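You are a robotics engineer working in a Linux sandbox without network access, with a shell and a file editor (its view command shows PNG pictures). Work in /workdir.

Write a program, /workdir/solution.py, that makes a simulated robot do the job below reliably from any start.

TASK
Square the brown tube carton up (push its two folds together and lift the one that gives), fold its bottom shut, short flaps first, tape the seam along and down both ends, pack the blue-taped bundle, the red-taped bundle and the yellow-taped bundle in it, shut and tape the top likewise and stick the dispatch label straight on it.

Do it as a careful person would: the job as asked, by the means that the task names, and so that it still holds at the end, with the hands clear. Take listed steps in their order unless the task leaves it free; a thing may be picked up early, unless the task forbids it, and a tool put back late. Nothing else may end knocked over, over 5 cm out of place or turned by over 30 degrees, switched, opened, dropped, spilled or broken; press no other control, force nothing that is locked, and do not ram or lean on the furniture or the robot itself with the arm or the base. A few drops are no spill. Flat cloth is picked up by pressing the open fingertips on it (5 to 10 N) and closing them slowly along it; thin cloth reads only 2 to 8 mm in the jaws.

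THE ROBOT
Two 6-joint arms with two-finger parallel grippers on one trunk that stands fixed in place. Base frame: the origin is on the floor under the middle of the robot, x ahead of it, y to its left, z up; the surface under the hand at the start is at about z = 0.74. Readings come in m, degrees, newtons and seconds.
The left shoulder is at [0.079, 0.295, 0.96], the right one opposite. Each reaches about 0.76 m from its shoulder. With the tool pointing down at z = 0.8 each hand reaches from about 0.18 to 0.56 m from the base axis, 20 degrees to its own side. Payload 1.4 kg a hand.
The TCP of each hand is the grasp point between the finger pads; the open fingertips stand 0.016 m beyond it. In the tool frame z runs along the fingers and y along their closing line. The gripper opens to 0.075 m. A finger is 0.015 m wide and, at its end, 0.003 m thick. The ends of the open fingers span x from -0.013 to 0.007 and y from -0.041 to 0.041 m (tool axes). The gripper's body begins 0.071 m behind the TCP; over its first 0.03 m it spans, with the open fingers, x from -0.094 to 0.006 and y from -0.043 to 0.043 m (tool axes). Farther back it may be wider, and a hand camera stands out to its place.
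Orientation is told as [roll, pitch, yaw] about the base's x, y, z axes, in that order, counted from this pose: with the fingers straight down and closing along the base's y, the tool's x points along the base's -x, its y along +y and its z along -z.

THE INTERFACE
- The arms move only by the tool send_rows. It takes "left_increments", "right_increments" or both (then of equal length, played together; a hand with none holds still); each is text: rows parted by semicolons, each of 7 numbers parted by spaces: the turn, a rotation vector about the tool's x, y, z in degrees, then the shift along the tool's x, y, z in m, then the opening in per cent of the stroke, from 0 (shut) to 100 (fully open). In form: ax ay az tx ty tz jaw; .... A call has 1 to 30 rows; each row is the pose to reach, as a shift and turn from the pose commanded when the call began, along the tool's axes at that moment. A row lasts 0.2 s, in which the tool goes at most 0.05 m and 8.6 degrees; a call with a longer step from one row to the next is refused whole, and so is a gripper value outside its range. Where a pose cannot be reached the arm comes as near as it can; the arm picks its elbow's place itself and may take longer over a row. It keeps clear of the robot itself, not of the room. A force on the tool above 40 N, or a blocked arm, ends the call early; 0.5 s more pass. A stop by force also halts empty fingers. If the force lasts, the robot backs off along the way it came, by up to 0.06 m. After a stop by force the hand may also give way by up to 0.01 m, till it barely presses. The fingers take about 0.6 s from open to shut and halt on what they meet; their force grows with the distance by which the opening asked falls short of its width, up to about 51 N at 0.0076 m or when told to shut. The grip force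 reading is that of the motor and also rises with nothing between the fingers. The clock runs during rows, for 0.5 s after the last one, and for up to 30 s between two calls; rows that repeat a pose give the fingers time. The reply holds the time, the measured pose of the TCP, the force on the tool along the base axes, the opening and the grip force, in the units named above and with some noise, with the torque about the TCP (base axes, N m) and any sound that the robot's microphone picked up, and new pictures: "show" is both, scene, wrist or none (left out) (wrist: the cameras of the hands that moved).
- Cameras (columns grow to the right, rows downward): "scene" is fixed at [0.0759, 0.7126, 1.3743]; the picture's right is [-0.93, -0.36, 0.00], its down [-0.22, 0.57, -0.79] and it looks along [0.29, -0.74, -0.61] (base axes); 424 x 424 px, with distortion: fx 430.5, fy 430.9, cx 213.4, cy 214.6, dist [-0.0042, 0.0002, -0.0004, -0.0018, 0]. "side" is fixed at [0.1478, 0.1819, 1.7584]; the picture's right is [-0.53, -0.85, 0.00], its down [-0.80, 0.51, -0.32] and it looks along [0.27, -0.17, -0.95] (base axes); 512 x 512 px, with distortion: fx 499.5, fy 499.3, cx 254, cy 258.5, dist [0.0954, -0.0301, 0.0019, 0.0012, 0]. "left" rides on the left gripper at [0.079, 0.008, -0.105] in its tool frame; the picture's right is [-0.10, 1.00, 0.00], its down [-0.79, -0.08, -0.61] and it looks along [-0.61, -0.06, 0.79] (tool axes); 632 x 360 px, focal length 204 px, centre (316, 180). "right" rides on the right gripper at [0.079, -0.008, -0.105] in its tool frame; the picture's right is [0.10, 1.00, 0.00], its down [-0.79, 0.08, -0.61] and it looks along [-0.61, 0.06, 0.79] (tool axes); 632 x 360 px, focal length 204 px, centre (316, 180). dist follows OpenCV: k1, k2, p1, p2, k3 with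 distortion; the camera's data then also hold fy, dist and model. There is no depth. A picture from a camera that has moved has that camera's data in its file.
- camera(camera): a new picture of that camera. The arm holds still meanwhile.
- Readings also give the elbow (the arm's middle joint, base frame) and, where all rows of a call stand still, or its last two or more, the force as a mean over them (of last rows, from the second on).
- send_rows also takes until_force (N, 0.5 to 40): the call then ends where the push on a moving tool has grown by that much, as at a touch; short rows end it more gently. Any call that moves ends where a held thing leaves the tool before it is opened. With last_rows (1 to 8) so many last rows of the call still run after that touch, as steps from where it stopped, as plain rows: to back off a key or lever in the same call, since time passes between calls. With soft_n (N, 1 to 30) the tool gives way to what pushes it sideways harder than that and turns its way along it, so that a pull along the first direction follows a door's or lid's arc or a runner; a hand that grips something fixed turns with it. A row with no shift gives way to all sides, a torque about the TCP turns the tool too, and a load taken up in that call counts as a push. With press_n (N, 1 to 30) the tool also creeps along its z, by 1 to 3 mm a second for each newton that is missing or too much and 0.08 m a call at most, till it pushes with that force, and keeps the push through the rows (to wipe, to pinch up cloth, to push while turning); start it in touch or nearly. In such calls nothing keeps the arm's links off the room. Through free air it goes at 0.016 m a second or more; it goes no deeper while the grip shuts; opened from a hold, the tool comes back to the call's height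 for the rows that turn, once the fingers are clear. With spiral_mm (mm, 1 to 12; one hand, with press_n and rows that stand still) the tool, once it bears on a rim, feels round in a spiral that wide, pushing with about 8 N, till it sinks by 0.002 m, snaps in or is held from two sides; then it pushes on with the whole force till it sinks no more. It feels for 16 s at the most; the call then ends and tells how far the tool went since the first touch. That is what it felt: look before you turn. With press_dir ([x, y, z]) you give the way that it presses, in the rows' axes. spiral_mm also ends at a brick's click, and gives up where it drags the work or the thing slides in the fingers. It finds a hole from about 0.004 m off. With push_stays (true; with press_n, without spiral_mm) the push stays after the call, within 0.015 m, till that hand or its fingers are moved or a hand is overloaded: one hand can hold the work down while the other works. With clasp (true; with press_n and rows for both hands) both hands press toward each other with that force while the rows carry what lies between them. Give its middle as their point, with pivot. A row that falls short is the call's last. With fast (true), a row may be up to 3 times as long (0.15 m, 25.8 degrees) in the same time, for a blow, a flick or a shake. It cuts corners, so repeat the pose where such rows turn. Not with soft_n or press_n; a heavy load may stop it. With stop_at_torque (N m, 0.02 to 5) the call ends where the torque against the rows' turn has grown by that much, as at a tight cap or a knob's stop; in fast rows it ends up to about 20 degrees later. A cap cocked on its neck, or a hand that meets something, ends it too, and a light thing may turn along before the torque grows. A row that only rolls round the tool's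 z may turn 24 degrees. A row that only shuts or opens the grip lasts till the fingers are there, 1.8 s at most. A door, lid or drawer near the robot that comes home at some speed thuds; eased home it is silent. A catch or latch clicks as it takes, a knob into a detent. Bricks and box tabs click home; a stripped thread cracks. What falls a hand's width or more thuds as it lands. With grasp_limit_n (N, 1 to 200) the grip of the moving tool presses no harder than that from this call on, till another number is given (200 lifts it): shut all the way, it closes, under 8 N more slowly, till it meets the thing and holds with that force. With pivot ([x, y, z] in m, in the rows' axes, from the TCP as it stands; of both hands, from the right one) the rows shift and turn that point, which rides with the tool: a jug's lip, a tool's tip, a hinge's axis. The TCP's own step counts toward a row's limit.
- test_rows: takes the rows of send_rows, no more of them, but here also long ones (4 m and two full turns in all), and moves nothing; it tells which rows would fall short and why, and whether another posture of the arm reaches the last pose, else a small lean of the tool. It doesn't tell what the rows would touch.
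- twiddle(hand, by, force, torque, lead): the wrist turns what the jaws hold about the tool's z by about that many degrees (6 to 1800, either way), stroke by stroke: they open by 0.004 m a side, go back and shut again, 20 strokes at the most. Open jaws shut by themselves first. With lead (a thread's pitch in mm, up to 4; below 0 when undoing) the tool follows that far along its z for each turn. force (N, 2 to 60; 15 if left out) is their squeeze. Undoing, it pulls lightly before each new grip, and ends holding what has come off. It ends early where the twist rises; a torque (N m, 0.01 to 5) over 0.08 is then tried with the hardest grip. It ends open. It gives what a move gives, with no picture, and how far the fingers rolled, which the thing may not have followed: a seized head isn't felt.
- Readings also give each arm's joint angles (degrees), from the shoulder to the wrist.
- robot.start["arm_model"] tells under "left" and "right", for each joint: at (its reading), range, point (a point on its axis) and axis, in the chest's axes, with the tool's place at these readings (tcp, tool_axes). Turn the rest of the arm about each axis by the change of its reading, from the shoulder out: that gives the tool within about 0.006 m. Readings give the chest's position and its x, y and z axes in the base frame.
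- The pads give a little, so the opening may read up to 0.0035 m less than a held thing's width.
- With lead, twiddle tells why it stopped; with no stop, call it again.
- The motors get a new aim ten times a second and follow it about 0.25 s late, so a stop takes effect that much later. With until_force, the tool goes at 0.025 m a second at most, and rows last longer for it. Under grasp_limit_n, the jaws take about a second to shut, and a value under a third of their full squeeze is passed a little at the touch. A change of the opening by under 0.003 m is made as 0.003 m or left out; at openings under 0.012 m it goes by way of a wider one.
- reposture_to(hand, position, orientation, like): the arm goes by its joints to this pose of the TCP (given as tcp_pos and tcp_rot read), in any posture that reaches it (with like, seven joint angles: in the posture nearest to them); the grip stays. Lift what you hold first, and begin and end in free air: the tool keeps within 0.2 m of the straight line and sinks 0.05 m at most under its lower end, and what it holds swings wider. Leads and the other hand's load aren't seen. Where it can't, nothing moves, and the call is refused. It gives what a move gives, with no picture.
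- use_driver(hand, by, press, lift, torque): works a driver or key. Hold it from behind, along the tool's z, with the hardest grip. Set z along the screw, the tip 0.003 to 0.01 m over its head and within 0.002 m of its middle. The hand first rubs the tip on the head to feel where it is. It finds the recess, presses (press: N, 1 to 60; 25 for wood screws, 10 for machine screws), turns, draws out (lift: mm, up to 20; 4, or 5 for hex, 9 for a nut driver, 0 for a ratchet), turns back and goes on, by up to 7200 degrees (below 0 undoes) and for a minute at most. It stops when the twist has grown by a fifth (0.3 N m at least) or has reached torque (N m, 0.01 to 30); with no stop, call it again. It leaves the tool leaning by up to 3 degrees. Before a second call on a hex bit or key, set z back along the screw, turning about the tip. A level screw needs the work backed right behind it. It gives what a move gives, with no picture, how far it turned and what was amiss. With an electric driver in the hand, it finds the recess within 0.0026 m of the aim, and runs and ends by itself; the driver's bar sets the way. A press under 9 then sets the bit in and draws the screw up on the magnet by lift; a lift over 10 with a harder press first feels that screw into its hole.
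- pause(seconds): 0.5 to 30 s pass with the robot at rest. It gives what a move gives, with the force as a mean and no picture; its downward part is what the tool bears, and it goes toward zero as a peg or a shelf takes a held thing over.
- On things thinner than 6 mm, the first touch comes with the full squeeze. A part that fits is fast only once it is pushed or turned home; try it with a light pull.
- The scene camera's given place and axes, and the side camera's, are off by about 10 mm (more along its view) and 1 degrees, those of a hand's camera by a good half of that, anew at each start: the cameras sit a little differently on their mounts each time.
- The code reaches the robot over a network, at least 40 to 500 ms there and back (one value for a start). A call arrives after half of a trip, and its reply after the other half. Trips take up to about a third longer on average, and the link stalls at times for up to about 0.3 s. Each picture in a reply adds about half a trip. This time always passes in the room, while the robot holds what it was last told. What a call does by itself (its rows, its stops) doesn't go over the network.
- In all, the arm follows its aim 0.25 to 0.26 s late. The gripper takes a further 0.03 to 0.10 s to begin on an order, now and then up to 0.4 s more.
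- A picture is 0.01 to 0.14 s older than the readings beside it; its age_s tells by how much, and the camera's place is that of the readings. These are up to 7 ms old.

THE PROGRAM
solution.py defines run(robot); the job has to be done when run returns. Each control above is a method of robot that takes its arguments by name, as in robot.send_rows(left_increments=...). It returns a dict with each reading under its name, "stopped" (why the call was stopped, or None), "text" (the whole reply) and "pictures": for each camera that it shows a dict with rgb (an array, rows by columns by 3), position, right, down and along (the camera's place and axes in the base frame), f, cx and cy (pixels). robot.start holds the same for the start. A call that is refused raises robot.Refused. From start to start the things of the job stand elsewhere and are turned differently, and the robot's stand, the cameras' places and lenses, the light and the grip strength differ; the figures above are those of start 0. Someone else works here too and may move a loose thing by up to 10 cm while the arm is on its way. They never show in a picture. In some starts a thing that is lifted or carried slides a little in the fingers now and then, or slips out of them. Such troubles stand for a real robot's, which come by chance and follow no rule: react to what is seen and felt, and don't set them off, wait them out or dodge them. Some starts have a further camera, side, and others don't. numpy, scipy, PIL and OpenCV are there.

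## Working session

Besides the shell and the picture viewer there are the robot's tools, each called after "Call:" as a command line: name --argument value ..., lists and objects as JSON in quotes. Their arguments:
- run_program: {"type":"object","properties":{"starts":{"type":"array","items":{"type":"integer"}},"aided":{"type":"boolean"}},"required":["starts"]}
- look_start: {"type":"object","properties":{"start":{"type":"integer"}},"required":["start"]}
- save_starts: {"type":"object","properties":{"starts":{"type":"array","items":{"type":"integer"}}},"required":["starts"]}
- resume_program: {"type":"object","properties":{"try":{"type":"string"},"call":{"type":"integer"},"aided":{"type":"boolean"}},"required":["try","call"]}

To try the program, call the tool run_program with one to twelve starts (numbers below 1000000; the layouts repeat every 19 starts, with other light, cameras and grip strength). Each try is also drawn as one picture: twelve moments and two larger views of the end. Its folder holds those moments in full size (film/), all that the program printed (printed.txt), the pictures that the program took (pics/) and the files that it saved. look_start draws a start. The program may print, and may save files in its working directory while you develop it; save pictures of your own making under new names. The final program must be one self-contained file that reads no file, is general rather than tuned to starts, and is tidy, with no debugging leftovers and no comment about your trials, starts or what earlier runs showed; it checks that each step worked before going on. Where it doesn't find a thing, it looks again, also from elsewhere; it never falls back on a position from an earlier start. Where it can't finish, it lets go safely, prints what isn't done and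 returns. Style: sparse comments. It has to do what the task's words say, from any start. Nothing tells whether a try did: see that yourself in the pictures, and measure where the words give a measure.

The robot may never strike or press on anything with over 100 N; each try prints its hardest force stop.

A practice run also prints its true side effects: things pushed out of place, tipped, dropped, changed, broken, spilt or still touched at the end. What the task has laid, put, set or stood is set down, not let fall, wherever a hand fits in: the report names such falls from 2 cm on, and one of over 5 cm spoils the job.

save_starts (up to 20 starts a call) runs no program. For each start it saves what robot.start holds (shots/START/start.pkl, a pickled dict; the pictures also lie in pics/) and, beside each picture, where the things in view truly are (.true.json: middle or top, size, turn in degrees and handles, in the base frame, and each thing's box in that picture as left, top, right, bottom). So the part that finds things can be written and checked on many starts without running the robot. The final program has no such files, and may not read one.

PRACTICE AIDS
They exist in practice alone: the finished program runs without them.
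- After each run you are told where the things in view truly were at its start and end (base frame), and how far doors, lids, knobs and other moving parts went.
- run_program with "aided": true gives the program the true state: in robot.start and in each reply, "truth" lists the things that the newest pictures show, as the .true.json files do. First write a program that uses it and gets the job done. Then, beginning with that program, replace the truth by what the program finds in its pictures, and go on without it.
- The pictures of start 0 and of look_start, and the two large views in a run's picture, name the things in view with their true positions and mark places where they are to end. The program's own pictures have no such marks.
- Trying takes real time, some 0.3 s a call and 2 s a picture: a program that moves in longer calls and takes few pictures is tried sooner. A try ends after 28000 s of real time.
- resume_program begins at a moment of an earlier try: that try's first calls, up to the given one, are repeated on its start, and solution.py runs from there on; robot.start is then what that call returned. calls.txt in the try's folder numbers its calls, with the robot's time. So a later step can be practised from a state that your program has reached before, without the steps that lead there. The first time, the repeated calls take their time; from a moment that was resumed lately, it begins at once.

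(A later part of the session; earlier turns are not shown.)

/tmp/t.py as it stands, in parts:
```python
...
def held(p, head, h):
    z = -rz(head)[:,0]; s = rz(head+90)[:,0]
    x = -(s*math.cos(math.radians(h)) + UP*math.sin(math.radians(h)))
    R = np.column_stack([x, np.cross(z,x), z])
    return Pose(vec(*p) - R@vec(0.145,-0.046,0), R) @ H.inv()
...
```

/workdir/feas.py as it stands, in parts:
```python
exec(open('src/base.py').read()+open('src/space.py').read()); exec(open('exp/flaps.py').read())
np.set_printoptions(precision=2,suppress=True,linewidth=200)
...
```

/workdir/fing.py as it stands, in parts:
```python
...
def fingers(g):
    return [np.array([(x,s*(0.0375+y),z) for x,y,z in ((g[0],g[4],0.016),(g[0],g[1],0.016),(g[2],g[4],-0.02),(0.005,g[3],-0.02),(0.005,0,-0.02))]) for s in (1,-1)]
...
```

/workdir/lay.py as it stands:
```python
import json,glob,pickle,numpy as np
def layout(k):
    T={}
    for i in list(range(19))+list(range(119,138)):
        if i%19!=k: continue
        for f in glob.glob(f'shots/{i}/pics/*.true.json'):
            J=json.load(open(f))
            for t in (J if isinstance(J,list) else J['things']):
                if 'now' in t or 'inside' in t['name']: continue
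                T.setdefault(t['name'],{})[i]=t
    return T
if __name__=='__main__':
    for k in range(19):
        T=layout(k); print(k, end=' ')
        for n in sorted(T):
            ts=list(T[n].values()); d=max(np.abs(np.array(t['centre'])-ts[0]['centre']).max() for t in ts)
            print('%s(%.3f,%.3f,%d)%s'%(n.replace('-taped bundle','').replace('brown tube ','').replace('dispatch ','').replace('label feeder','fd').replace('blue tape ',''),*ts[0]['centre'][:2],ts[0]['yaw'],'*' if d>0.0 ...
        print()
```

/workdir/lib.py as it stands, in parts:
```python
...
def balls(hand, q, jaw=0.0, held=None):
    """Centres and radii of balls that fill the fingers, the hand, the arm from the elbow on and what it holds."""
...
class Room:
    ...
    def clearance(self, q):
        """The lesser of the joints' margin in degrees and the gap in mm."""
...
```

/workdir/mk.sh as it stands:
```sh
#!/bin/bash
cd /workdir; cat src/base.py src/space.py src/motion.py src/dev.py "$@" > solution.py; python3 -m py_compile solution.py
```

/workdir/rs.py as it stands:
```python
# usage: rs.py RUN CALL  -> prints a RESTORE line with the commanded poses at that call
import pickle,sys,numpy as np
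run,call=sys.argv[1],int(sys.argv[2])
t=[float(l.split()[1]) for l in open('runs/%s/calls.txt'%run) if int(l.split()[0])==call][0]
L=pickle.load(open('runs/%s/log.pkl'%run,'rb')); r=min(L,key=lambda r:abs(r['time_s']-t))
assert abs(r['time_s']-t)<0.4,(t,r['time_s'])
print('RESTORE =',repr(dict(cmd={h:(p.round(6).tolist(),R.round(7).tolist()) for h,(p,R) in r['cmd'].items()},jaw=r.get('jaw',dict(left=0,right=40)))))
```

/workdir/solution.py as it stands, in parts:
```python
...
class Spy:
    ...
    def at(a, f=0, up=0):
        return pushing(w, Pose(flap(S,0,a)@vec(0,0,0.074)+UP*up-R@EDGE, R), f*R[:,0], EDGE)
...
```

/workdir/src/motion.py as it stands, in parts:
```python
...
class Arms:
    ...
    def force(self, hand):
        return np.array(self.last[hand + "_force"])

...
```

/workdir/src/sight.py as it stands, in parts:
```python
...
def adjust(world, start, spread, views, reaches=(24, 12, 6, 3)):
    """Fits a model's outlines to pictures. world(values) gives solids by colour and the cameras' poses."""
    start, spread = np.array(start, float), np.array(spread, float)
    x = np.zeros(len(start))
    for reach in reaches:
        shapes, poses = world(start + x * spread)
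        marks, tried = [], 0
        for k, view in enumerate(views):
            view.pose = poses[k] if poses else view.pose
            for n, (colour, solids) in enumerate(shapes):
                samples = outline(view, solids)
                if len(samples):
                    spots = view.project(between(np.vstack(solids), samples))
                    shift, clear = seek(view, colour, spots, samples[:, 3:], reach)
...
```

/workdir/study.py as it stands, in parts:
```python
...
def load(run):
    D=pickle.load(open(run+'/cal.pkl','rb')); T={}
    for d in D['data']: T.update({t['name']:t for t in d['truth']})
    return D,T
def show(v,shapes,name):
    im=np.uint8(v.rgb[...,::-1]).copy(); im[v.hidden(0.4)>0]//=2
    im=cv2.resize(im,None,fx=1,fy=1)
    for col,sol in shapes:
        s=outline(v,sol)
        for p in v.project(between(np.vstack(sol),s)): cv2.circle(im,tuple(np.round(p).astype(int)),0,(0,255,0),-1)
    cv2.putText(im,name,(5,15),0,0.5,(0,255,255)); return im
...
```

View /workdir/v/m.png

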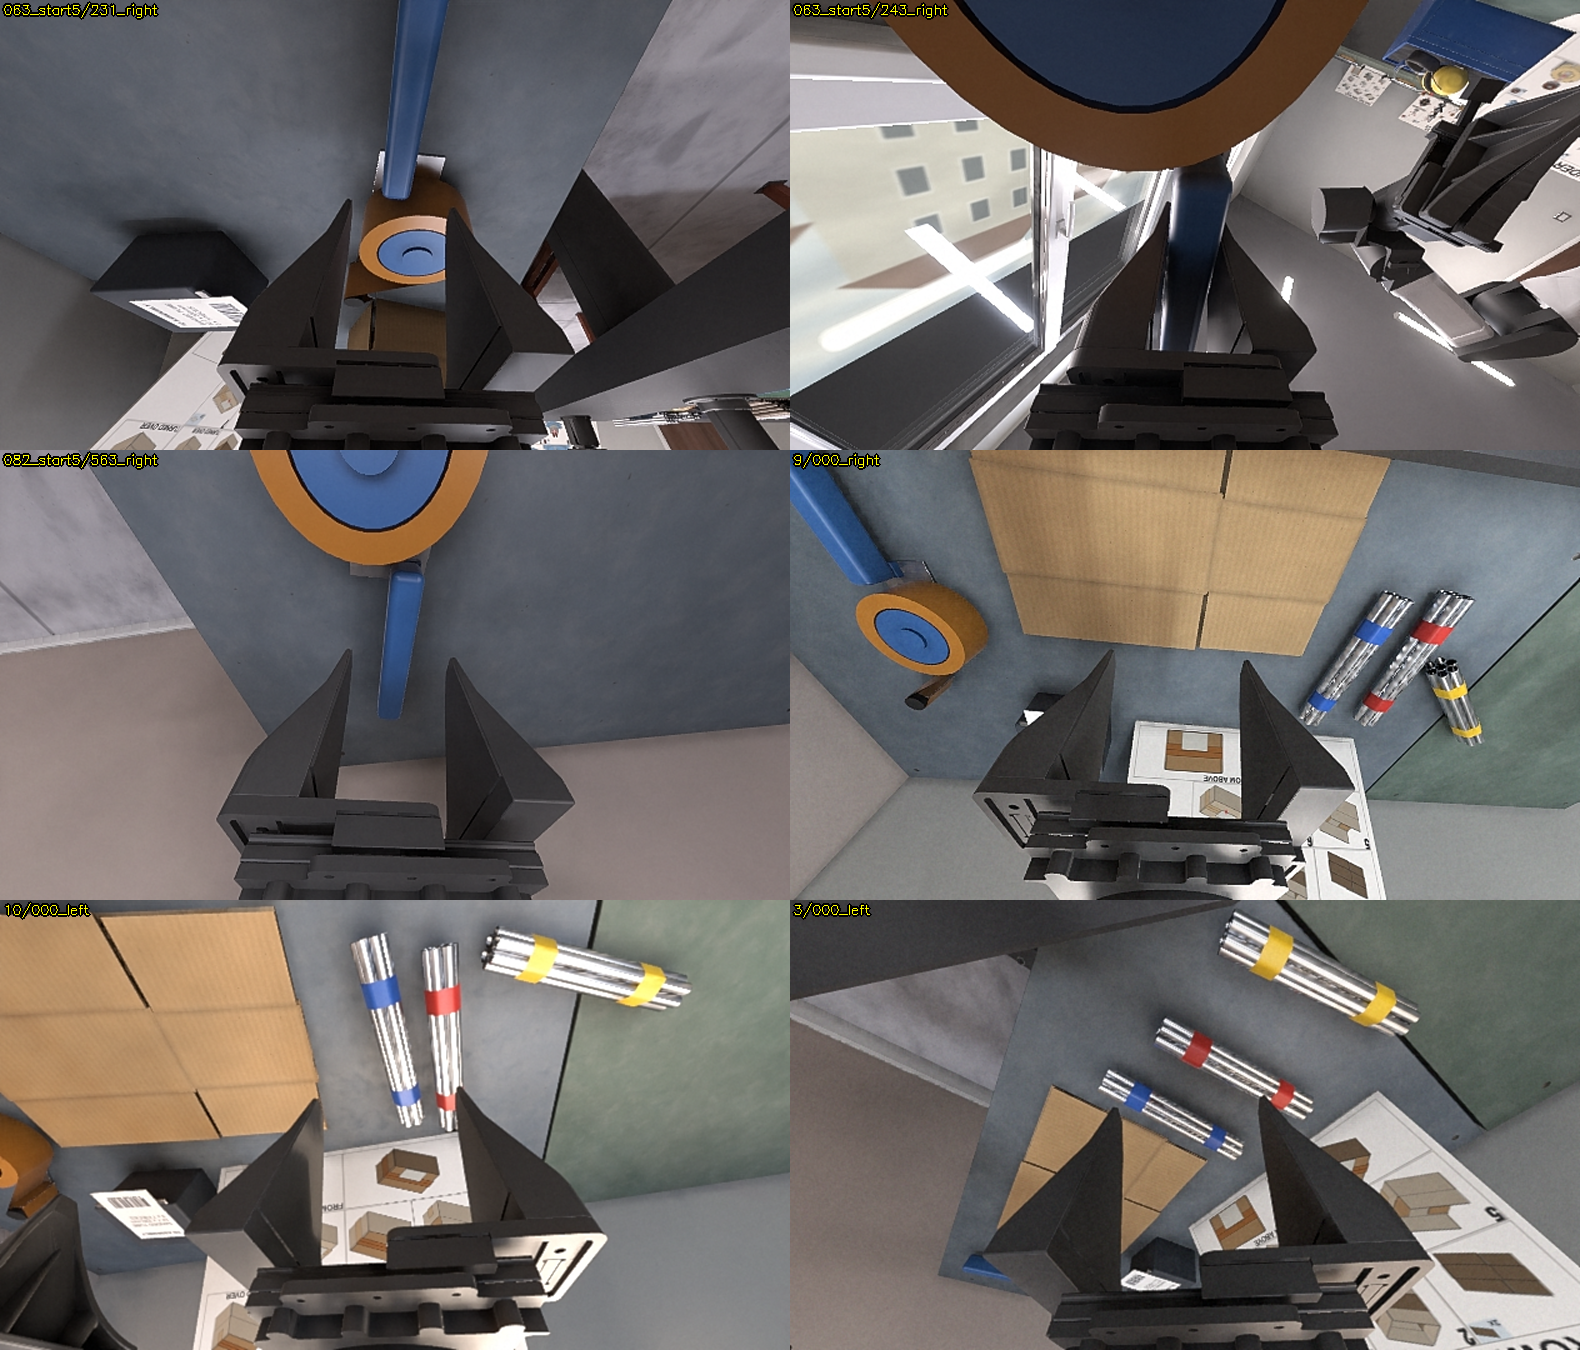

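```bash
cd /workdir; mkdir -p old && cp -r src old/ && cp mk.sh rs.py old/ && rm src/*.py
sed -i "s#open('src/#open('old/src/#g" feas.py study.py
cat > src/10_geometry.py <<'E'
"""Squares a tube carton up, tapes its bottom, packs three bundles, tapes its top and labels it."""
import math
from types import SimpleNamespace

import cv2
import numpy as np
from scipy.sparse.csgraph import shortest_path
from scipy.spatial.transform import Rotation


class Trouble(Exception):
    """A step did not work."""


# ---------------------------------------------------------------- geometry (metres and degrees; all of it takes arrays)

UP = np.array([0.0, 0.0, 1.0])
TABLE = 0.74


def vec(*parts):
    return np.stack(np.broadcast_arrays(*parts), -1).astype(float)


def column(*values):
    """Moments of a motion, laid across the candidates of a search."""
    return np.array(values, float)[:, None]


def norm(v):
    return np.linalg.norm(v, axis=-1)


def unit(v):
    return v / (norm(v)[..., None] + 1e-12)


def sin(deg):
    return np.sin(np.radians(deg))


def cos(deg):
    return np.cos(np.radians(deg))


def wrap(deg, period=360.0):
    return (deg + period / 2) % period - period / 2


def heading(v):
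    return np.degrees(np.arctan2(v[..., 1], v[..., 0]))


def least(*scores):
    """For each candidate, its worst score over all moments."""
    return np.min(np.broadcast_arrays(*[s.min(0) if np.ndim(s) > 1 else s for s in scores]), 0)


def spin(axis, deg):
    R = np.zeros(np.shape(deg) + (3, 3))
    i, j = (axis + 1) % 3, (axis + 2) % 3
    R[..., axis, axis] = 1
    R[..., i, i] = R[..., j, j] = cos(deg)
    R[..., j, i] = sin(deg)
    R[..., i, j] = -R[..., j, i]
    return R


def rx(deg):
    return spin(0, deg)


def ry(deg):
    return spin(1, deg)


def rz(deg):
    return spin(2, deg)


def act(R, v):
    v = np.asarray(v, float)
    return v @ R.T if R.ndim == 2 else np.einsum("...ij,...j->...i", R, v)


def flip(R):
    return np.swapaxes(R, -1, -2)


def rotvec(R):
    return Rotation.from_matrix(np.array(R).reshape(-1, 3, 3)).as_rotvec(degrees=True).reshape(R.shape[:-1])


def from_rotvec(v):
    return Rotation.from_rotvec(np.array(v, float).reshape(-1, 3), degrees=True).as_matrix().reshape(np.shape(v) + (3,))


class Pose:
    def __init__(self, p=(0, 0, 0), R=np.eye(3)):
        self.p, self.R = np.asarray(p, float), np.asarray(R, float)

    def __matmul__(self, other):
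        if isinstance(other, Pose):
            return Pose(self @ other.p, self.R @ other.R)
        return act(self.R, other) + self.p

    def listed(self):
        shape = np.broadcast_shapes(self.p.shape[:-1], self.R.shape[:-2])
        places = np.broadcast_to(self.p, shape + (3,)).reshape(-1, 3)
        return [Pose(p, R) for p, R in zip(places, np.broadcast_to(self.R, shape + (3, 3)).reshape(-1, 3, 3))]

    def inv(self):
        return Pose(-act(flip(self.R), self.p), flip(self.R))

    def moved(self, x=0.0, y=0.0, z=0.0):
        return Pose(self.p + vec(x, y, z), self.R)

    def along(self, x=0.0, y=0.0, z=0.0):
        return Pose(self @ vec(x, y, z), self.R)

    def turned(self, R):
        return Pose(self.p, self.R @ R)

    def blend(self, other, share):
        share = np.asarray(share, float)[..., None]
        return Pose(self.p + share * (other.p - self.p), self.R @ from_rotvec(share * rotvec(flip(self.R) @ other.R)))

    def gap(self, other):
        return norm(other.p - self.p), norm(rotvec(flip(self.R) @ other.R))

    @property
    def yaw(self):
        return heading(self.R[..., 0])


def spot(x, y, yaw, z=TABLE):
    return Pose(vec(x, y, z), rz(yaw))


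def stacked(poses):
    return Pose([pose.p for pose in poses], [pose.R for pose in poses])


def nudge(values):
    return Pose(values[:3], from_rotvec(values[3:6]))


class Box:
    def __init__(self, pose, low, high):
        self.pose, self.half = pose.along(*np.add(low, high) / 2), np.subtract(high, low) / 2

    def distance(self, points):
        d = np.abs((points - self.pose.p[..., None, :]) @ self.pose.R) - self.half
        worst = np.maximum(np.maximum(d[..., 0], d[..., 1]), d[..., 2])
        d = np.maximum(d, 0)
        return np.sqrt(np.einsum("...i,...i->...", d, d)) + np.minimum(worst, 0)

    def points(self, count=(2, 2, 2)):
        grid = vec(*np.meshgrid(*[np.linspace(-h, h, n) if n > 1 else [0] for h, n in zip(self.half, count)])).reshape(-1, 3)
        return self.pose.p[..., None, :] + grid @ flip(self.pose.R)

    def hit(self, origin, rays):
        """How far each ray gets before it enters the box."""
        start, rays = self.pose.inv() @ origin, rays @ self.pose.R + 1e-9
        a, b = (-self.half - start) / rays, (self.half - start) / rays
        near, far = np.minimum(a, b).max(-1), np.maximum(a, b).min(-1)
        return np.where((near < far) & (near > 0), near, np.inf)


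def search(score, enough=25.0, effort=1, **ranges):
    """Values that score well and stay near the wished ones. A range is (low, wished, high[, weight]) or a fixed value."""
    free = {name: (*r, 4.0)[:4] for name, r in ranges.items() if isinstance(r, tuple)}
    low, wished, high, weight = np.array(list(free.values()), float).T
    rng = np.random.default_rng(1)

    def named(values):
        return SimpleNamespace(**{**ranges, **dict(zip(free, values))})

    count = 40 * len(free) * effort
    trials = np.vstack([np.clip(wished, low, high), rng.uniform(low, high, (2 * count, len(free)))])
    kept = np.zeros((0, len(free) + 2))
    for step in range(5 + 2 * effort):
        ease = np.broadcast_to(least(score(named(trials.T))), len(trials))
        worth = np.where(ease > 0, enough * np.tanh(ease / enough), ease) - (2 * (trials - wished) / (high - low + 1e-9)) ** 2 @ weight
        kept = np.vstack([kept, np.column_stack([trials, ease, worth])])
        kept = kept[np.argsort(-kept[:, -1])[:count // 10]]
        a, b, c = kept[rng.integers(len(kept), size=(3, count)), :-2]
        noise = rng.normal(size=a.shape) * (high - low) * 0.12 * 0.7 ** step
        trials = np.clip(a + 0.5 * (b - c) + noise * (rng.random(a.shape) < 0.5), low, high)
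    best = named(kept[0, :-2])
    best.ease = kept[0, -2]
    return best
E
cat > src/20_arm.py <<'E'


# ---------------------------------------------------------------- the arms' build

HANDS = ("left", "right")
OTHER = {"left": "right", "right": "left"}
ROOT = {"left": vec(0.06, 0.3, 0.96), "right": vec(0.06, -0.3, 0.96)}
UPPER, FORE, FORE_BEND = 0.264, math.hypot(0.245, 0.06), math.atan2(0.06, 0.245)
WRIST_LINK, WRIST_TO_TCP = 0.074, vec(0.044, 0, 0.1663)
LOW, HIGH = vec(-148, -88, 2, -88, -88, -118), vec(148, 118, 175, 88, 88, 118)
DOWN = np.diag([-1.0, 1.0, -1.0])
STROKE = 0.075

# Points of the tool: the fingertips, the fingers' straight edge, the camera's front.
TIP, EDGE, LENS = vec(-0.002, 0, 0.016), vec(0.007, 0, -0.012), vec(0.085, 0, -0.103)

STIFFNESS = np.radians([80, 80, 80, 11, 10, 10])
FRICTION_LAG = vec(0.2, 0.42, 0.1, 0.15, 0.17, 0.18)
LAG_SPREAD = vec(0.25, 0.45, 0.3, 0.3, 0.3, 0.3)
LINK_GIVE = vec(0, 0.03, 0.02, 0.42, 0.45, 0.4)


def aim(yaw, lean=0.0, roll=0.0):
    """Fingers down with the camera behind them, leant toward the heading yaw, then rolled about themselves."""
    return rz(yaw) @ ry(-lean) @ DOWN @ rz(roll)


def with_point(point, place, R):
    """The tool's pose that has one of its points at a place."""
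    return Pose(place - act(R, point), R)


def forward(hand, q):
    """The tool's pose, and a point and the axis of each joint."""
    R1 = rz(q[..., 0])
    R3 = R1 @ ry(q[..., 1] + q[..., 2] - 90)
    R4 = R3 @ ry(q[..., 3])
    R = R4 @ rz(q[..., 4]) @ rx(q[..., 5]) @ ry(90)
    shoulder = ROOT[hand] + 0.02 * R1[..., 0]
    elbow = shoulder + UPPER * (R1 @ ry(q[..., 1]))[..., 2]
    knuckle = elbow + R3 @ vec(0.245, 0, 0.06)
    wrist = knuckle + WRIST_LINK * R4[..., 0]
    points = np.stack([shoulder - 0.02 * R1[..., 0], shoulder, elbow, knuckle, wrist, wrist], -2)
    axes = np.stack([R1[..., 2], R1[..., 1], R1[..., 1], R1[..., 1], R4[..., 2], R[..., 2]], -2)
    return Pose(wrist + R @ WRIST_TO_TCP, R), points, axes


def tool_at(hand, q):
    return forward(hand, q)[0]


def solve(hand, pose):
    """The joint angles for a pose, and the reach that is left."""
    wx, wy, wz = np.moveaxis(pose.p - pose.R @ WRIST_TO_TCP - ROOT[hand], -1, 0)
    q1 = np.arctan2(wy, wx)
    c, s = np.cos(q1), np.sin(q1)
    across = [c * pose.R[..., 1, k] - s * pose.R[..., 0, k] for k in range(3)]
    pitch = np.arctan2(-pose.R[..., 2, 2], c * pose.R[..., 0, 2] + s * pose.R[..., 1, 2])
    r = np.hypot(wx, wy) - 0.02 - WRIST_LINK * np.cos(pitch)
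    z = wz + WRIST_LINK * np.sin(pitch)
    d = np.hypot(r, z)
    bend = np.arccos(np.clip((d * d - UPPER ** 2 - FORE ** 2) / (2 * UPPER * FORE), -1, 0.995))
    q2 = np.arctan2(r, z) - np.arctan2(FORE * np.sin(bend), UPPER + FORE * np.cos(bend))
    q3 = bend + FORE_BEND
    q = vec(q1, q2, q3, pitch - q2 - q3 + math.pi / 2, np.arcsin(np.clip(across[2], -1, 1)), np.arctan2(across[0], across[1]))
    return wrap(np.degrees(q)), UPPER + FORE - 0.004 - d


def levers(hand, q, point):
    """The joint torques for a unit force along each base axis at a point of the tool."""
    tool, points, axes = forward(hand, q)
    return np.cross(axes, (tool @ point)[..., None, :] - points)


def pushing(hand, pose, force, point=TIP):
    """The command under which the soft arm stands at this pose while it pushes with this force."""
    q = solve(hand, pose)[0]
    return tool_at(hand, q + act(levers(hand, q, point), force) / STIFFNESS)


def sag(hand, q):
    """How far the links bend under their own weight, which the readings do not show."""
    tool, points, axes = forward(hand, q)
    middles = (points[..., 1:5, :] + points[..., 2:, :]) / 2
    centres = np.concatenate([middles, (tool @ vec(-0.03, 0, -0.1))[..., None, :]], -2)
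    weights = np.triu(np.tile(vec(13.7, 9.8, 4.5, 3.9, 8.8), (6, 1)), -1)
    arms = np.cross(axes[..., None, :], centres[..., None, :, :] - points[..., None, :])[..., 2]
    return -(arms * weights).sum(-1) * LINK_GIVE


# ---------------------------------------------------------------- room to move

FINGER = np.array([(-0.003, 0, 0.009, 0.007), (-0.010, 0, -0.008, 0.012), (-0.022, 0, -0.026, 0.015),
                   (-0.045, 0, -0.046, 0.017), (-0.010, 0, -0.050, 0.017)])
HAND = np.array([(x, y, -0.088, 0.022) for x in (-0.075, -0.012) for y in (-0.024, 0.024)]
                + [(x, y, -0.105, 0.012) for x in (-0.07, -0.02) for y in (-0.053, 0.053)]
                + [(-0.044, 0, -0.125, 0.038), (0.04, 0, -0.125, 0.012), (0.086, 0, -0.113, 0.022)])
FINGERS, GRIPPER, ARM = 2 * len(FINGER), 2 * len(FINGER) + len(HAND), 9
NOTHING = np.zeros((0, 4))
ARM_GAP = 0.03
SWEEP = vec(7, 7, 6, 4.5, 3.5, 2)
TRUNK = [Box(Pose(), (-0.06, -0.41, 0.775), (0.18, 0.41, 0.835)), Box(Pose(), (-0.082, -0.035, 0.8), (-0.012, 0.035, 1.8))] + [
    Box(Pose(root), (-0.05, -0.05, -0.13), (0.05, 0.05, 0.04)) for root in ROOT.values()]


class Stance:
    """An arm at some joint angles, as balls that fill its fingers, hand and links, and what it holds."""

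    def __init__(self, hand, q, jaw=0.0, held=NOTHING, reach=1.0):
        self.hand, self.q, self.reach = hand, q, reach
        tool, points, _ = forward(hand, q)
        spread = vec(0, jaw * STROKE / 200, 0, 0)
        parts = np.vstack([FINGER + spread, FINGER - spread, HAND])
        _, shoulder, elbow, knuckle, wrist, _ = np.moveaxis(points, -2, 0)
        links = [wrist] + [knuckle + t * (elbow - knuckle) for t in (0, 0.25, 0.5, 0.75, 1)] + [
            elbow + t * (shoulder - elbow) for t in (0.28, 0.56)] + [elbow + 0.84 * (shoulder - elbow)]
        place = lambda balls: tool.p[..., None, :] + balls[..., :3] @ flip(tool.R)
        self.centres = np.concatenate([place(parts), np.stack(links, -2), place(held)], -2)
        self.radii = np.concatenate([parts[:, 3], [0.042] + [0.045] * (ARM - 1), held.reshape(-1, *held.shape[-2:])[0, :, 3] if held.size else []])

    def gap(self, box, part=slice(None)):
        return 1000 * (box.distance(self.centres[..., part, :]) - self.radii[part]).min(-1)

    def apart(self, other):
        """The robot itself stops its arms some way apart; a held thing may come nearer."""
        a, b = self.centres, other.centres
        squares = (a * a).sum(-1)[..., None] + (b * b).sum(-1)[..., None, :] - 2 * a @ flip(b)
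        own = [np.arange(len(s.radii)) < GRIPPER + ARM for s in (self, other)]
        needed = self.radii[:, None] + other.radii + ARM_GAP * np.outer(*own)
        return 1000 * (np.sqrt(np.maximum(squares, 0)) - needed).min((-1, -2))


def route(clearance, a, b, gap=25.0):
    """Joint angles that lead from a to b clear of everything, or None."""
    rng = np.random.default_rng(0)
    first, last = clearance(a) - 2, clearance(b) - 2
    far = lambda u, v: norm((u - v) * SWEEP)
    free = lambda q: clearance(q) > np.minimum(gap, np.minimum(first + 0.1 * far(q, a), last + 0.1 * far(q, b)))
    line = lambda u, v: np.linspace(u, v, 2 + int(far(u, v) / 6))
    if free(line(a, b)).all():
        return [a, b]
    for count in (120, 450):
        clouds = ((a, 20), (b, 20), (a, 60), (b, 60), ((a + b) / 2, 110))
        nodes = np.vstack([centre + rng.normal(size=(count, 6)) * size / SWEEP for centre, size in clouds])
        nodes = np.vstack([a, b, nodes[free(nodes)][:900]])
        cost = far(nodes[:, None], nodes) ** 1.3 + 60
        checked = set()
        for _ in range(count):
            before = shortest_path(cost, indices=0, return_predecessors=True)[1]
            way = [1]
            while way[0] > 0:
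                way.insert(0, before[way[0]])
            if way[0] < 0:
                break
            edges = set(zip(way, way[1:]))
            blocked = {edge for edge in edges - checked if not free(line(*nodes[list(edge)])).all()}
            if not blocked:
                return list(nodes[way])
            checked |= edges - blocked
            for i, j in blocked:
                cost[i, j] = cost[j, i] = 0
    return None
E
python3 - <<'E'
import pickle
s=pickle.load(open('/workdir/shots/0/start.pkl','rb')); print(list(s)); print({k:v for k,v in s['pictures']['left'].items() if k!='rgb'}); print({k:v for k,v in s['pictures']['side'].items() if k!='rgb'})
D=pickle.load(open('/workdir/runs/086_start0/cal.pkl','rb')); print(D['data'][3]['read']['text'])
E
grep -h "^   <" runs/0[0-9][0-9]_start*/printed.txt | sed 's/<[0-9]* //; s/[-0-9.]\+/N/g' | sort | uniq -c | sort -rn | cut -c1-330 | head -24
```

```text
['stopped', 'text', 'time_s', 'left_tcp_pos', 'left_tcp_rot', 'left_force', 'left_moment', 'left_width', 'left_grasp_force', 'left_joint angles', 'left_elbow', 'right_tcp_pos', 'right_tcp_rot', 'right_force', 'right_moment', 'right_width', 'right_grasp_force', 'right_joint angles', 'right_elbow', 'chest position', 'chest axes', 'pictures', 'arm_model']
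{'position': array([0.2515, 0.2207, 1.0616]), 'right': array([0.0986, 0.9951, 0.0111]), 'down': array([ 0.7996, -0.0858,  0.5944]), 'along': array([ 0.5925, -0.0497, -0.8041]), 'f': 203.6, 'cx': 316.0, 'cy': 180.0, 'age_s': 0.03}
{'position': array([0.1478, 0.1819, 1.7584]), 'right': array([-0.5335, -0.8458,  0.    ]), 'down': array([-0.802 ,  0.5059, -0.3176]), 'along': array([ 0.2686, -0.1694, -0.9482]), 'f': 499.5, 'cx': 254.0, 'cy': 258.5, 'fy': 499.3, 'dist': array([ 0.0954, -0.0301,  0.0019,  0.0012,  0.    ]), 'model': 'radial', 'age_s': 0.033}
time_s: 17.8
left_tcp_pos: [0.3597, 0.1021, 0.9885]
left_tcp_rot: [18.8, -30.0, -75.0]
left_force: [1.8, -2.6, 2.1]
left_moment: [0.0, 0.03, 0.05]
left_width: 0.0751
left_grasp_force: 0.0
left_joint angles: [36.0, -4.5, 0.0, 111.8, 37.8, 87.3, -33.1]
left_elbow: [0.0587, 0.3001, 1.223]
right_tcp_pos: [0.2112, -0.5786, 1.0013]
right_tcp_rot: [0.4, -7.1, -56.9]
right_force: [4.2, 4.3, -0.1]
right_moment: [0.2, 0.11, -0.02]
right_width: 0.0751
right_grasp_force: 0.0
right_joint angles: [-61.4, 13.2, 0.0, 84.1, 75.6, 89.0, -4.4]
right_elbow: [0.099, -0.371, 1.217]
left joints allow a turn about the tool's z of: [80.0, -160.0]
the right forearm leant on something, up to 13 N
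chest position: [0.0002, 0.0005, 0.96]
chest axes: [[1.0, 0.0, -0.0002], [0.0, 1.0, -0.0004], [0.0002, 0.0004, 1.0]]
     40    send_rows> the right forearm leant on something, up to N N
     19    send_rows> right hand out of reach, approached as far as the arm can: row N (row N: joint N at its end (N is at the shoulder); short by N m and N degrees)
     10    send_rows> stops so far: N, the hardest at N N
      9    send_rows> heard: rip
      4    send_rows> stopped in row N (left hand): the arm was blocked (arm near the other arm); the commanded pose is now the measured one
      4    send_rows> heard: rip, rip
      3    send_rows> heard: snap
      2    send_rows> stopped in row N (right hand): the force on the tool passed its limit at N N (the readings are from after the stop); the commanded pose is now the measured one
      1    send_rows> the right wrist leant on something, up to N N
      1    send_rows> the right forearm leant on something, up to N N | stopped in row N (right hand): the arm was blocked; the commanded pose is now the measured one
      1    send_rows> stops so far: N, the hardest at N N | stopped in row N (left hand): the force on the tool passed its limit at N N (the readings are from after the stop); the commanded pose is now the measured one
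      1    send_rows> stopped in row N (left hand): the force on the tool passed its limit at N N (the readings are from after the stop); the commanded pose is now the measured one
      1    send_rows> right hand out of reach, approached as far as the arm can: row N (row N: the arm would meet the robot's body; short by N m and N degrees)
      1    send_rows> right hand out of reach, approached as far as the arm can: row N (row N: the arm would meet the other arm; short by N m and N degrees)
      1    send_rows> left hand out of reach, approached as far as the arm can: row N (row N: the arm would meet the other arm; short by N m and N degrees) | right hand out of reach, approached as far as the arm can: row N (row N: the arm would meet the other arm; short by N m and N degrees) | the left forearm leant on something
      1    send_rows> left hand out of reach, approached as far as the arm can: row N (row N: the arm would meet the other arm; short by N m and N degrees) | right hand out of reach, approached as far as the arm can: row N (row N: the arm would meet the other arm; short by N m and N degrees)
      1    send_rows> left hand out of reach, approached as far as the arm can: row N (row N: the arm can't take that pose from this posture; short by N m and N degrees)
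      1    send_rows> left hand out of reach, approached as far as the arm can: row N (row N: joint N at its end (N is at the shoulder); short by N m and N degrees) | right hand out of reach, approached as far as the arm can: row N (row N: joint N at its end (N is at the shoulder); short by N m and N degrees)
      1    send_rows> left hand out of reach, approached as far as the arm can: row N (row N: joint N at its end (N is at the shoulder); short by N m and N degrees)
      1    send_rows> heard: rip, snap, rip
      1    send_rows> heard: rip, rip, rip, rip
      1    send_rows> heard: rip, rip, rip
```

```bash
cd /workdir; python3 - <<'E'
s=open('src/20_arm.py').read()
a=s.index('class Stance:'); b=s.index('def route(')
s=s[:a]+'''class Stance:
    """An arm at some joint angles, as balls that fill its fingers, its hand, what it holds and its links."""

    def __init__(self, hand, q, jaw=0.0, held=NOTHING, reach=1.0):
        self.hand, self.q, self.reach = hand, q, reach
        tool, points, _ = forward(hand, q)
        spread = vec(0, jaw * STROKE / 200, 0, 0)
        parts = np.vstack([FINGER + spread, FINGER - spread, HAND, held])
        _, shoulder, elbow, knuckle, wrist, _ = np.moveaxis(points, -2, 0)
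        links = [wrist] + [knuckle + t * (elbow - knuckle) for t in (0, 0.25, 0.5, 0.75, 1)]
        links += [elbow + t * (shoulder - elbow) for t in (0.28, 0.56, 0.84)]
        self.centres = np.concatenate([tool.p[..., None, :] + parts[:, :3] @ flip(tool.R), np.stack(links, -2)], -2)
        self.radii = np.append(parts[:, 3], [0.042] + [0.045] * 8)
        self.own = np.array([True] * GRIPPER + [False] * len(held) + [True] * 9)

    def gap(self, box, first=0):
        return 1000 * (box.distance(self.centres[..., first:-3, :]) - self.radii[first:-3]).min(-1)

    def apart(self, other):
        """The robot itself keeps its arms some way apart; a held thing may come nearer."""
        a, b = self.centres, other.centres
        squares = (a * a).sum(-1)[..., None] + (b * b).sum(-1)[..., None, :] - 2 * a @ flip(b)
        needed = self.radii[:, None] + other.radii + ARM_GAP * np.outer(self.own, other.own)
        return 1000 * (np.sqrt(np.maximum(squares, 0)) - needed).min((-1, -2))


'''+s[b:]
s=s.replace("FINGERS, GRIPPER, ARM = 2 * len(FINGER), 2 * len(FINGER) + len(HAND), 9","FINGERS, GRIPPER = 2 * len(FINGER), 2 * len(FINGER) + len(HAND)")
s=s.replace("TRUNK = [","TABLE_TOP = Box(Pose(), (-1, -2, TABLE - 1), (2, 2, TABLE))\nTRUNK = [")
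open('src/20_arm.py','w').write(s)
E
cat > src/30_motion.py <<'E'


# ---------------------------------------------------------------- motion

class Arms:
    """Moves the arms in true coordinates: the joints' offsets are taken off orders and put on readings."""

    def __init__(self, robot):
        self.robot, self.reply = robot, robot.start
        self.offset = {hand: np.zeros(6) for hand in HANDS}
        self.told = {hand: self.reading(hand) for hand in HANDS}
        self.jaw = {hand: min(100.0, 100 * self.width(hand) / STROKE) for hand in HANDS}
        self.held = {hand: NOTHING for hand in HANDS}
        self.adrift = set(HANDS)
        self.boxes = {"trunk": TRUNK}
        self.heard = ""

    def reading(self, hand):
        R = Rotation.from_euler("xyz", self.reply[hand + "_tcp_rot"], degrees=True).as_matrix()
        return Pose(self.reply[hand + "_tcp_pos"], R @ DOWN)

    def width(self, hand):
        return self.reply[hand + "_width"]

    def true_joints(self, hand, pose):
        q = solve(hand, pose)[0] + self.offset[hand]
        return q + sag(hand, q)

    def order(self, hand, pose):
        q = solve(hand, pose)[0]
        return tool_at(hand, np.clip(q - sag(hand, q) - self.offset[hand], LOW + 0.5, HIGH - 0.5))

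    def tool(self, hand):
        return tool_at(hand, self.true_joints(hand, self.reading(hand)))

    def aimed(self, hand):
        return tool_at(hand, self.true_joints(hand, self.told[hand]))

    def felt(self, hand, point=TIP):
        """The force with which that point of the tool pushes, from how far the joints give."""
        q = self.true_joints(hand, self.reading(hand))
        give = (self.true_joints(hand, self.told[hand]) - q) / LAG_SPREAD
        return np.linalg.lstsq(levers(hand, q, point) / (STIFFNESS * LAG_SPREAD)[:, None], give, rcond=None)[0]

    def stance(self, hand, pose=None, jaw=0.0, held=NOTHING):
        if pose is None:
            return Stance(hand, self.true_joints(hand, self.reading(hand)), self.jaw[hand], self.held[hand])
        q, reach = solve(hand, pose)
        return Stance(hand, q, jaw, held, reach)

    def ease(self, *stances, touch=(), avoid=(), without=()):
        """The least gap in mm, where a degree to a joint's limit counts as three; the fingers may touch some boxes."""
        boxes = [box for name, group in self.boxes.items() if name not in without for box in group]
        scores = [stances[0].apart(stances[1])] if len(stances) > 1 else []
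        for s in stances:
            q = s.q - self.offset[s.hand]
            scores += [3 * np.minimum(q - LOW, HIGH - q).min(-1), 1500 * s.reach]
            scores += [s.gap(box) for box in (*boxes, *avoid)] + [s.gap(box, FINGERS) for box in (TABLE_TOP, *touch)]
        return np.min(np.broadcast_arrays(*scores), 0)

    def send(self, rows, **options):
        count = len(next(iter(rows.values())))
        for first in range(0, count, 30):
            parts, texts = {hand: todo[first:first + 30] for hand, todo in rows.items()}, {}
            for hand, part in parts.items():
                steps = self.told[hand].inv() @ stacked([pose for pose, _ in part])
                texts[hand + "_increments"] = ";".join("%.3f %.3f %.3f %.5f %.5f %.5f %.1f" % (*turn, *shift, jaw)
                                                       for turn, shift, (_, jaw) in zip(rotvec(steps.R), steps.p, part))
            self.reply = self.robot.send_rows(**texts, **options)
            self.heard += "".join(line for line in self.reply["text"].splitlines() if line.startswith("heard"))
            for hand, part in parts.items():
                self.told[hand], self.jaw[hand] = part[-1]
            if self.reply["stopped"] or "out of reach" in self.reply["text"]:
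                self.told.update({hand: self.reading(hand) for hand in rows})
                self.adrift.update(rows)
                raise Trouble("a move was cut short (%s)" % (self.reply["stopped"] or "out of reach"))

    def move(self, speed=0.1, turn=30.0, jaw=None, **paths):
        """The hands pass their poses in step."""
        paths = {hand: [self.told[hand]] + [self.order(hand, p) for part in (path if isinstance(path, list) else [path])
                                            for p in part.listed()] for hand, path in paths.items()}
        rows = {hand: [] for hand in paths}
        for k in range(1, max(map(len, paths.values()))):
            legs = {hand: (path[min(k, len(path)) - 1], path[min(k, len(path) - 1)]) for hand, path in paths.items()}
            far, turned = np.max([a.gap(b) for a, b in legs.values()], 0)
            count = max(1, math.ceil(5 * max(far / speed, turned / turn)))
            for hand, (a, b) in legs.items():
                opening = (jaw or {}).get(hand, self.jaw[hand])
                rows[hand] += [(pose, opening) for pose in a.blend(b, np.arange(1, count + 1) / count).listed()]
        self.send(rows)

    def grip(self, hand, jaw, force=200):
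        if jaw != self.jaw[hand]:
            self.send({hand: [(self.told[hand], jaw)]}, grasp_limit_n=force)

    def exact(self, hand, pose, tolerance=0.0012, speed=0.05):
        """Brings the tool to a pose in free air, making up for the joints' friction."""
        goal = solve(hand, pose)[0]
        for _ in range(3):
            todo = goal - self.true_joints(hand, self.reading(hand))
            self.move(speed, **{hand: tool_at(hand, goal + FRICTION_LAG * np.tanh(todo / 0.15))})
            if (np.abs(self.tool(hand).p - pose.p) < tolerance).all():
                break

    def anchor(self, hand):
        """After a stop the commanded pose is known only roughly; an absolute order settles it."""
        try:
            self.reply = self.robot.reposture_to(hand=hand, position=list(self.reply[hand + "_tcp_pos"]),
                                                 orientation=list(self.reply[hand + "_tcp_rot"]),
                                                 like=list(self.reply[hand + "_joint angles"]))
            self.adrift.discard(hand)
        except self.robot.Refused:
            pass

    def go(self, hand, goal, speed=0.24, without=()):
        """Travels to a pose round whatever is in the way."""
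        if hand in self.adrift:
            self.told[hand] = self.reading(hand)
            self.anchor(hand)
        other = self.stance(OTHER[hand])
        boxes = [TABLE_TOP] + [box for name, group in self.boxes.items() if name not in without for box in group]

        def clearance(q):
            s, read = Stance(hand, q, self.jaw[hand], self.held[hand]), q - self.offset[hand]
            return np.min([6 * np.minimum(read - LOW, HIGH - read).min(-1), s.apart(other)] + [s.gap(box) for box in boxes], 0)

        way = route(clearance, self.true_joints(hand, self.told[hand]), solve(hand, goal)[0])
        if way is None:
            raise Trouble("no way for the %s hand" % hand)
        poses = []
        for a, b in zip(way, way[1:]):
            fine = np.linspace(a, b, 21)
            far, turned = 20 * np.max(tool_at(hand, fine[:-1]).gap(tool_at(hand, fine[1:])), 1)
            count = max(1, math.ceil(max(far / 0.19, turned / 33) / speed))
            poses += [tool_at(hand, np.linspace(a, b, count + 1)[1:]), tool_at(hand, b)]
        self.move(0.245, 42, **{hand: poses[:-1]})
E
cat > src/40_sight.py <<'E'


# ---------------------------------------------------------------- sight

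CARD_COLOUR = vec(166, 136, 98)
TINTS = {
    "card": lambda r, g, b, s: np.minimum((r - b) / s - 0.055, 0.33 - (r - b) / s) / 0.06,
    "white": lambda r, g, b, s: np.minimum((b - 125) / 50, (0.09 - np.abs(r - b) / s) / 0.03),
    "orange": lambda r, g, b, s: np.minimum((r - b) / s - 0.22, (r - g) / s - 0.085) / 0.05,
    "red": lambda r, g, b, s: np.minimum((r - g) / s - 0.15, 0.11 - (g - b) / s) / 0.06,
    "yellow": lambda r, g, b, s: np.minimum((g - b) / s - 0.14, 0.15 - (r - g) / s) / 0.05,
    "blue": lambda r, g, b, s: ((b - r) / s - 0.13) / 0.08,
}


def slab(pose, low, high):
    return pose @ np.array([(x, y, z) for x in (low[0], high[0]) for y in (low[1], high[1]) for z in (low[2], high[2])])


def drum(pose, radius, low, high, sides=20):
    turns = np.arange(sides) * 360 / sides
    return pose @ np.vstack([vec(radius * cos(turns), radius * sin(turns), z) for z in (low, high)])


def gripper_solids(width):
    """The gripper as its own camera sees it, in tool axes."""
    finger = np.array([(0.007, -0.002, 0.017), (-0.01, -0.002, 0.017), (0.007, 0.004, 0.017), (0.006, 0.013, -0.02),
                       (0.006, -0.002, -0.07), (0.006, 0.024, -0.058), (0.006, 0.02, -0.072), (-0.055, -0.002, -0.052)])
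    return [(finger + vec(0, width / 2, 0)) * vec(1, side, 1) for side in (1, -1)] + [
        slab(Pose(), (-0.09, -0.046, -0.12), (0.007, 0.046, -0.063))]


def pick(image, spots, outside=0.0):
    spots = np.float32(spots)
    return cv2.remap(image, spots[..., 0], spots[..., 1], cv2.INTER_LINEAR, borderValue=outside)


class View:
    """A picture, the place of its camera, and what hides things in it."""

    def __init__(self, camera, picture, readings, widths):
        self.camera, self.raw, self.readings, self.widths = camera, picture["rgb"], readings, widths
        u, _, v = np.linalg.svd(np.column_stack([picture["right"], picture["down"], picture["along"]]))
        self.pose = self.given = Pose(picture["position"], u @ v)
        self.mount = readings[camera].inv() @ self.given if camera in HANDS else None
        self.focal = vec(picture["f"], picture.get("fy", picture["f"]))
        self.centre = vec(picture["cx"], picture["cy"]) - 0.5
        self.dist = picture.get("dist")
        self.size = self.raw.shape[:2]

    def develop(self, gain, balls, boxes, solids):
        self.rgb, self.tints = np.float32(self.raw * gain), {}
        rows, columns = np.mgrid[1.5:self.size[0]:4, 1.5:self.size[1]:4]
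        rays = unit(vec((columns - self.centre[0]) / self.focal[0], (rows - self.centre[1]) / self.focal[1], 1)) @ self.pose.R.T
        offsets = balls[:, :3] - self.pose.p
        along = rays @ offsets.T
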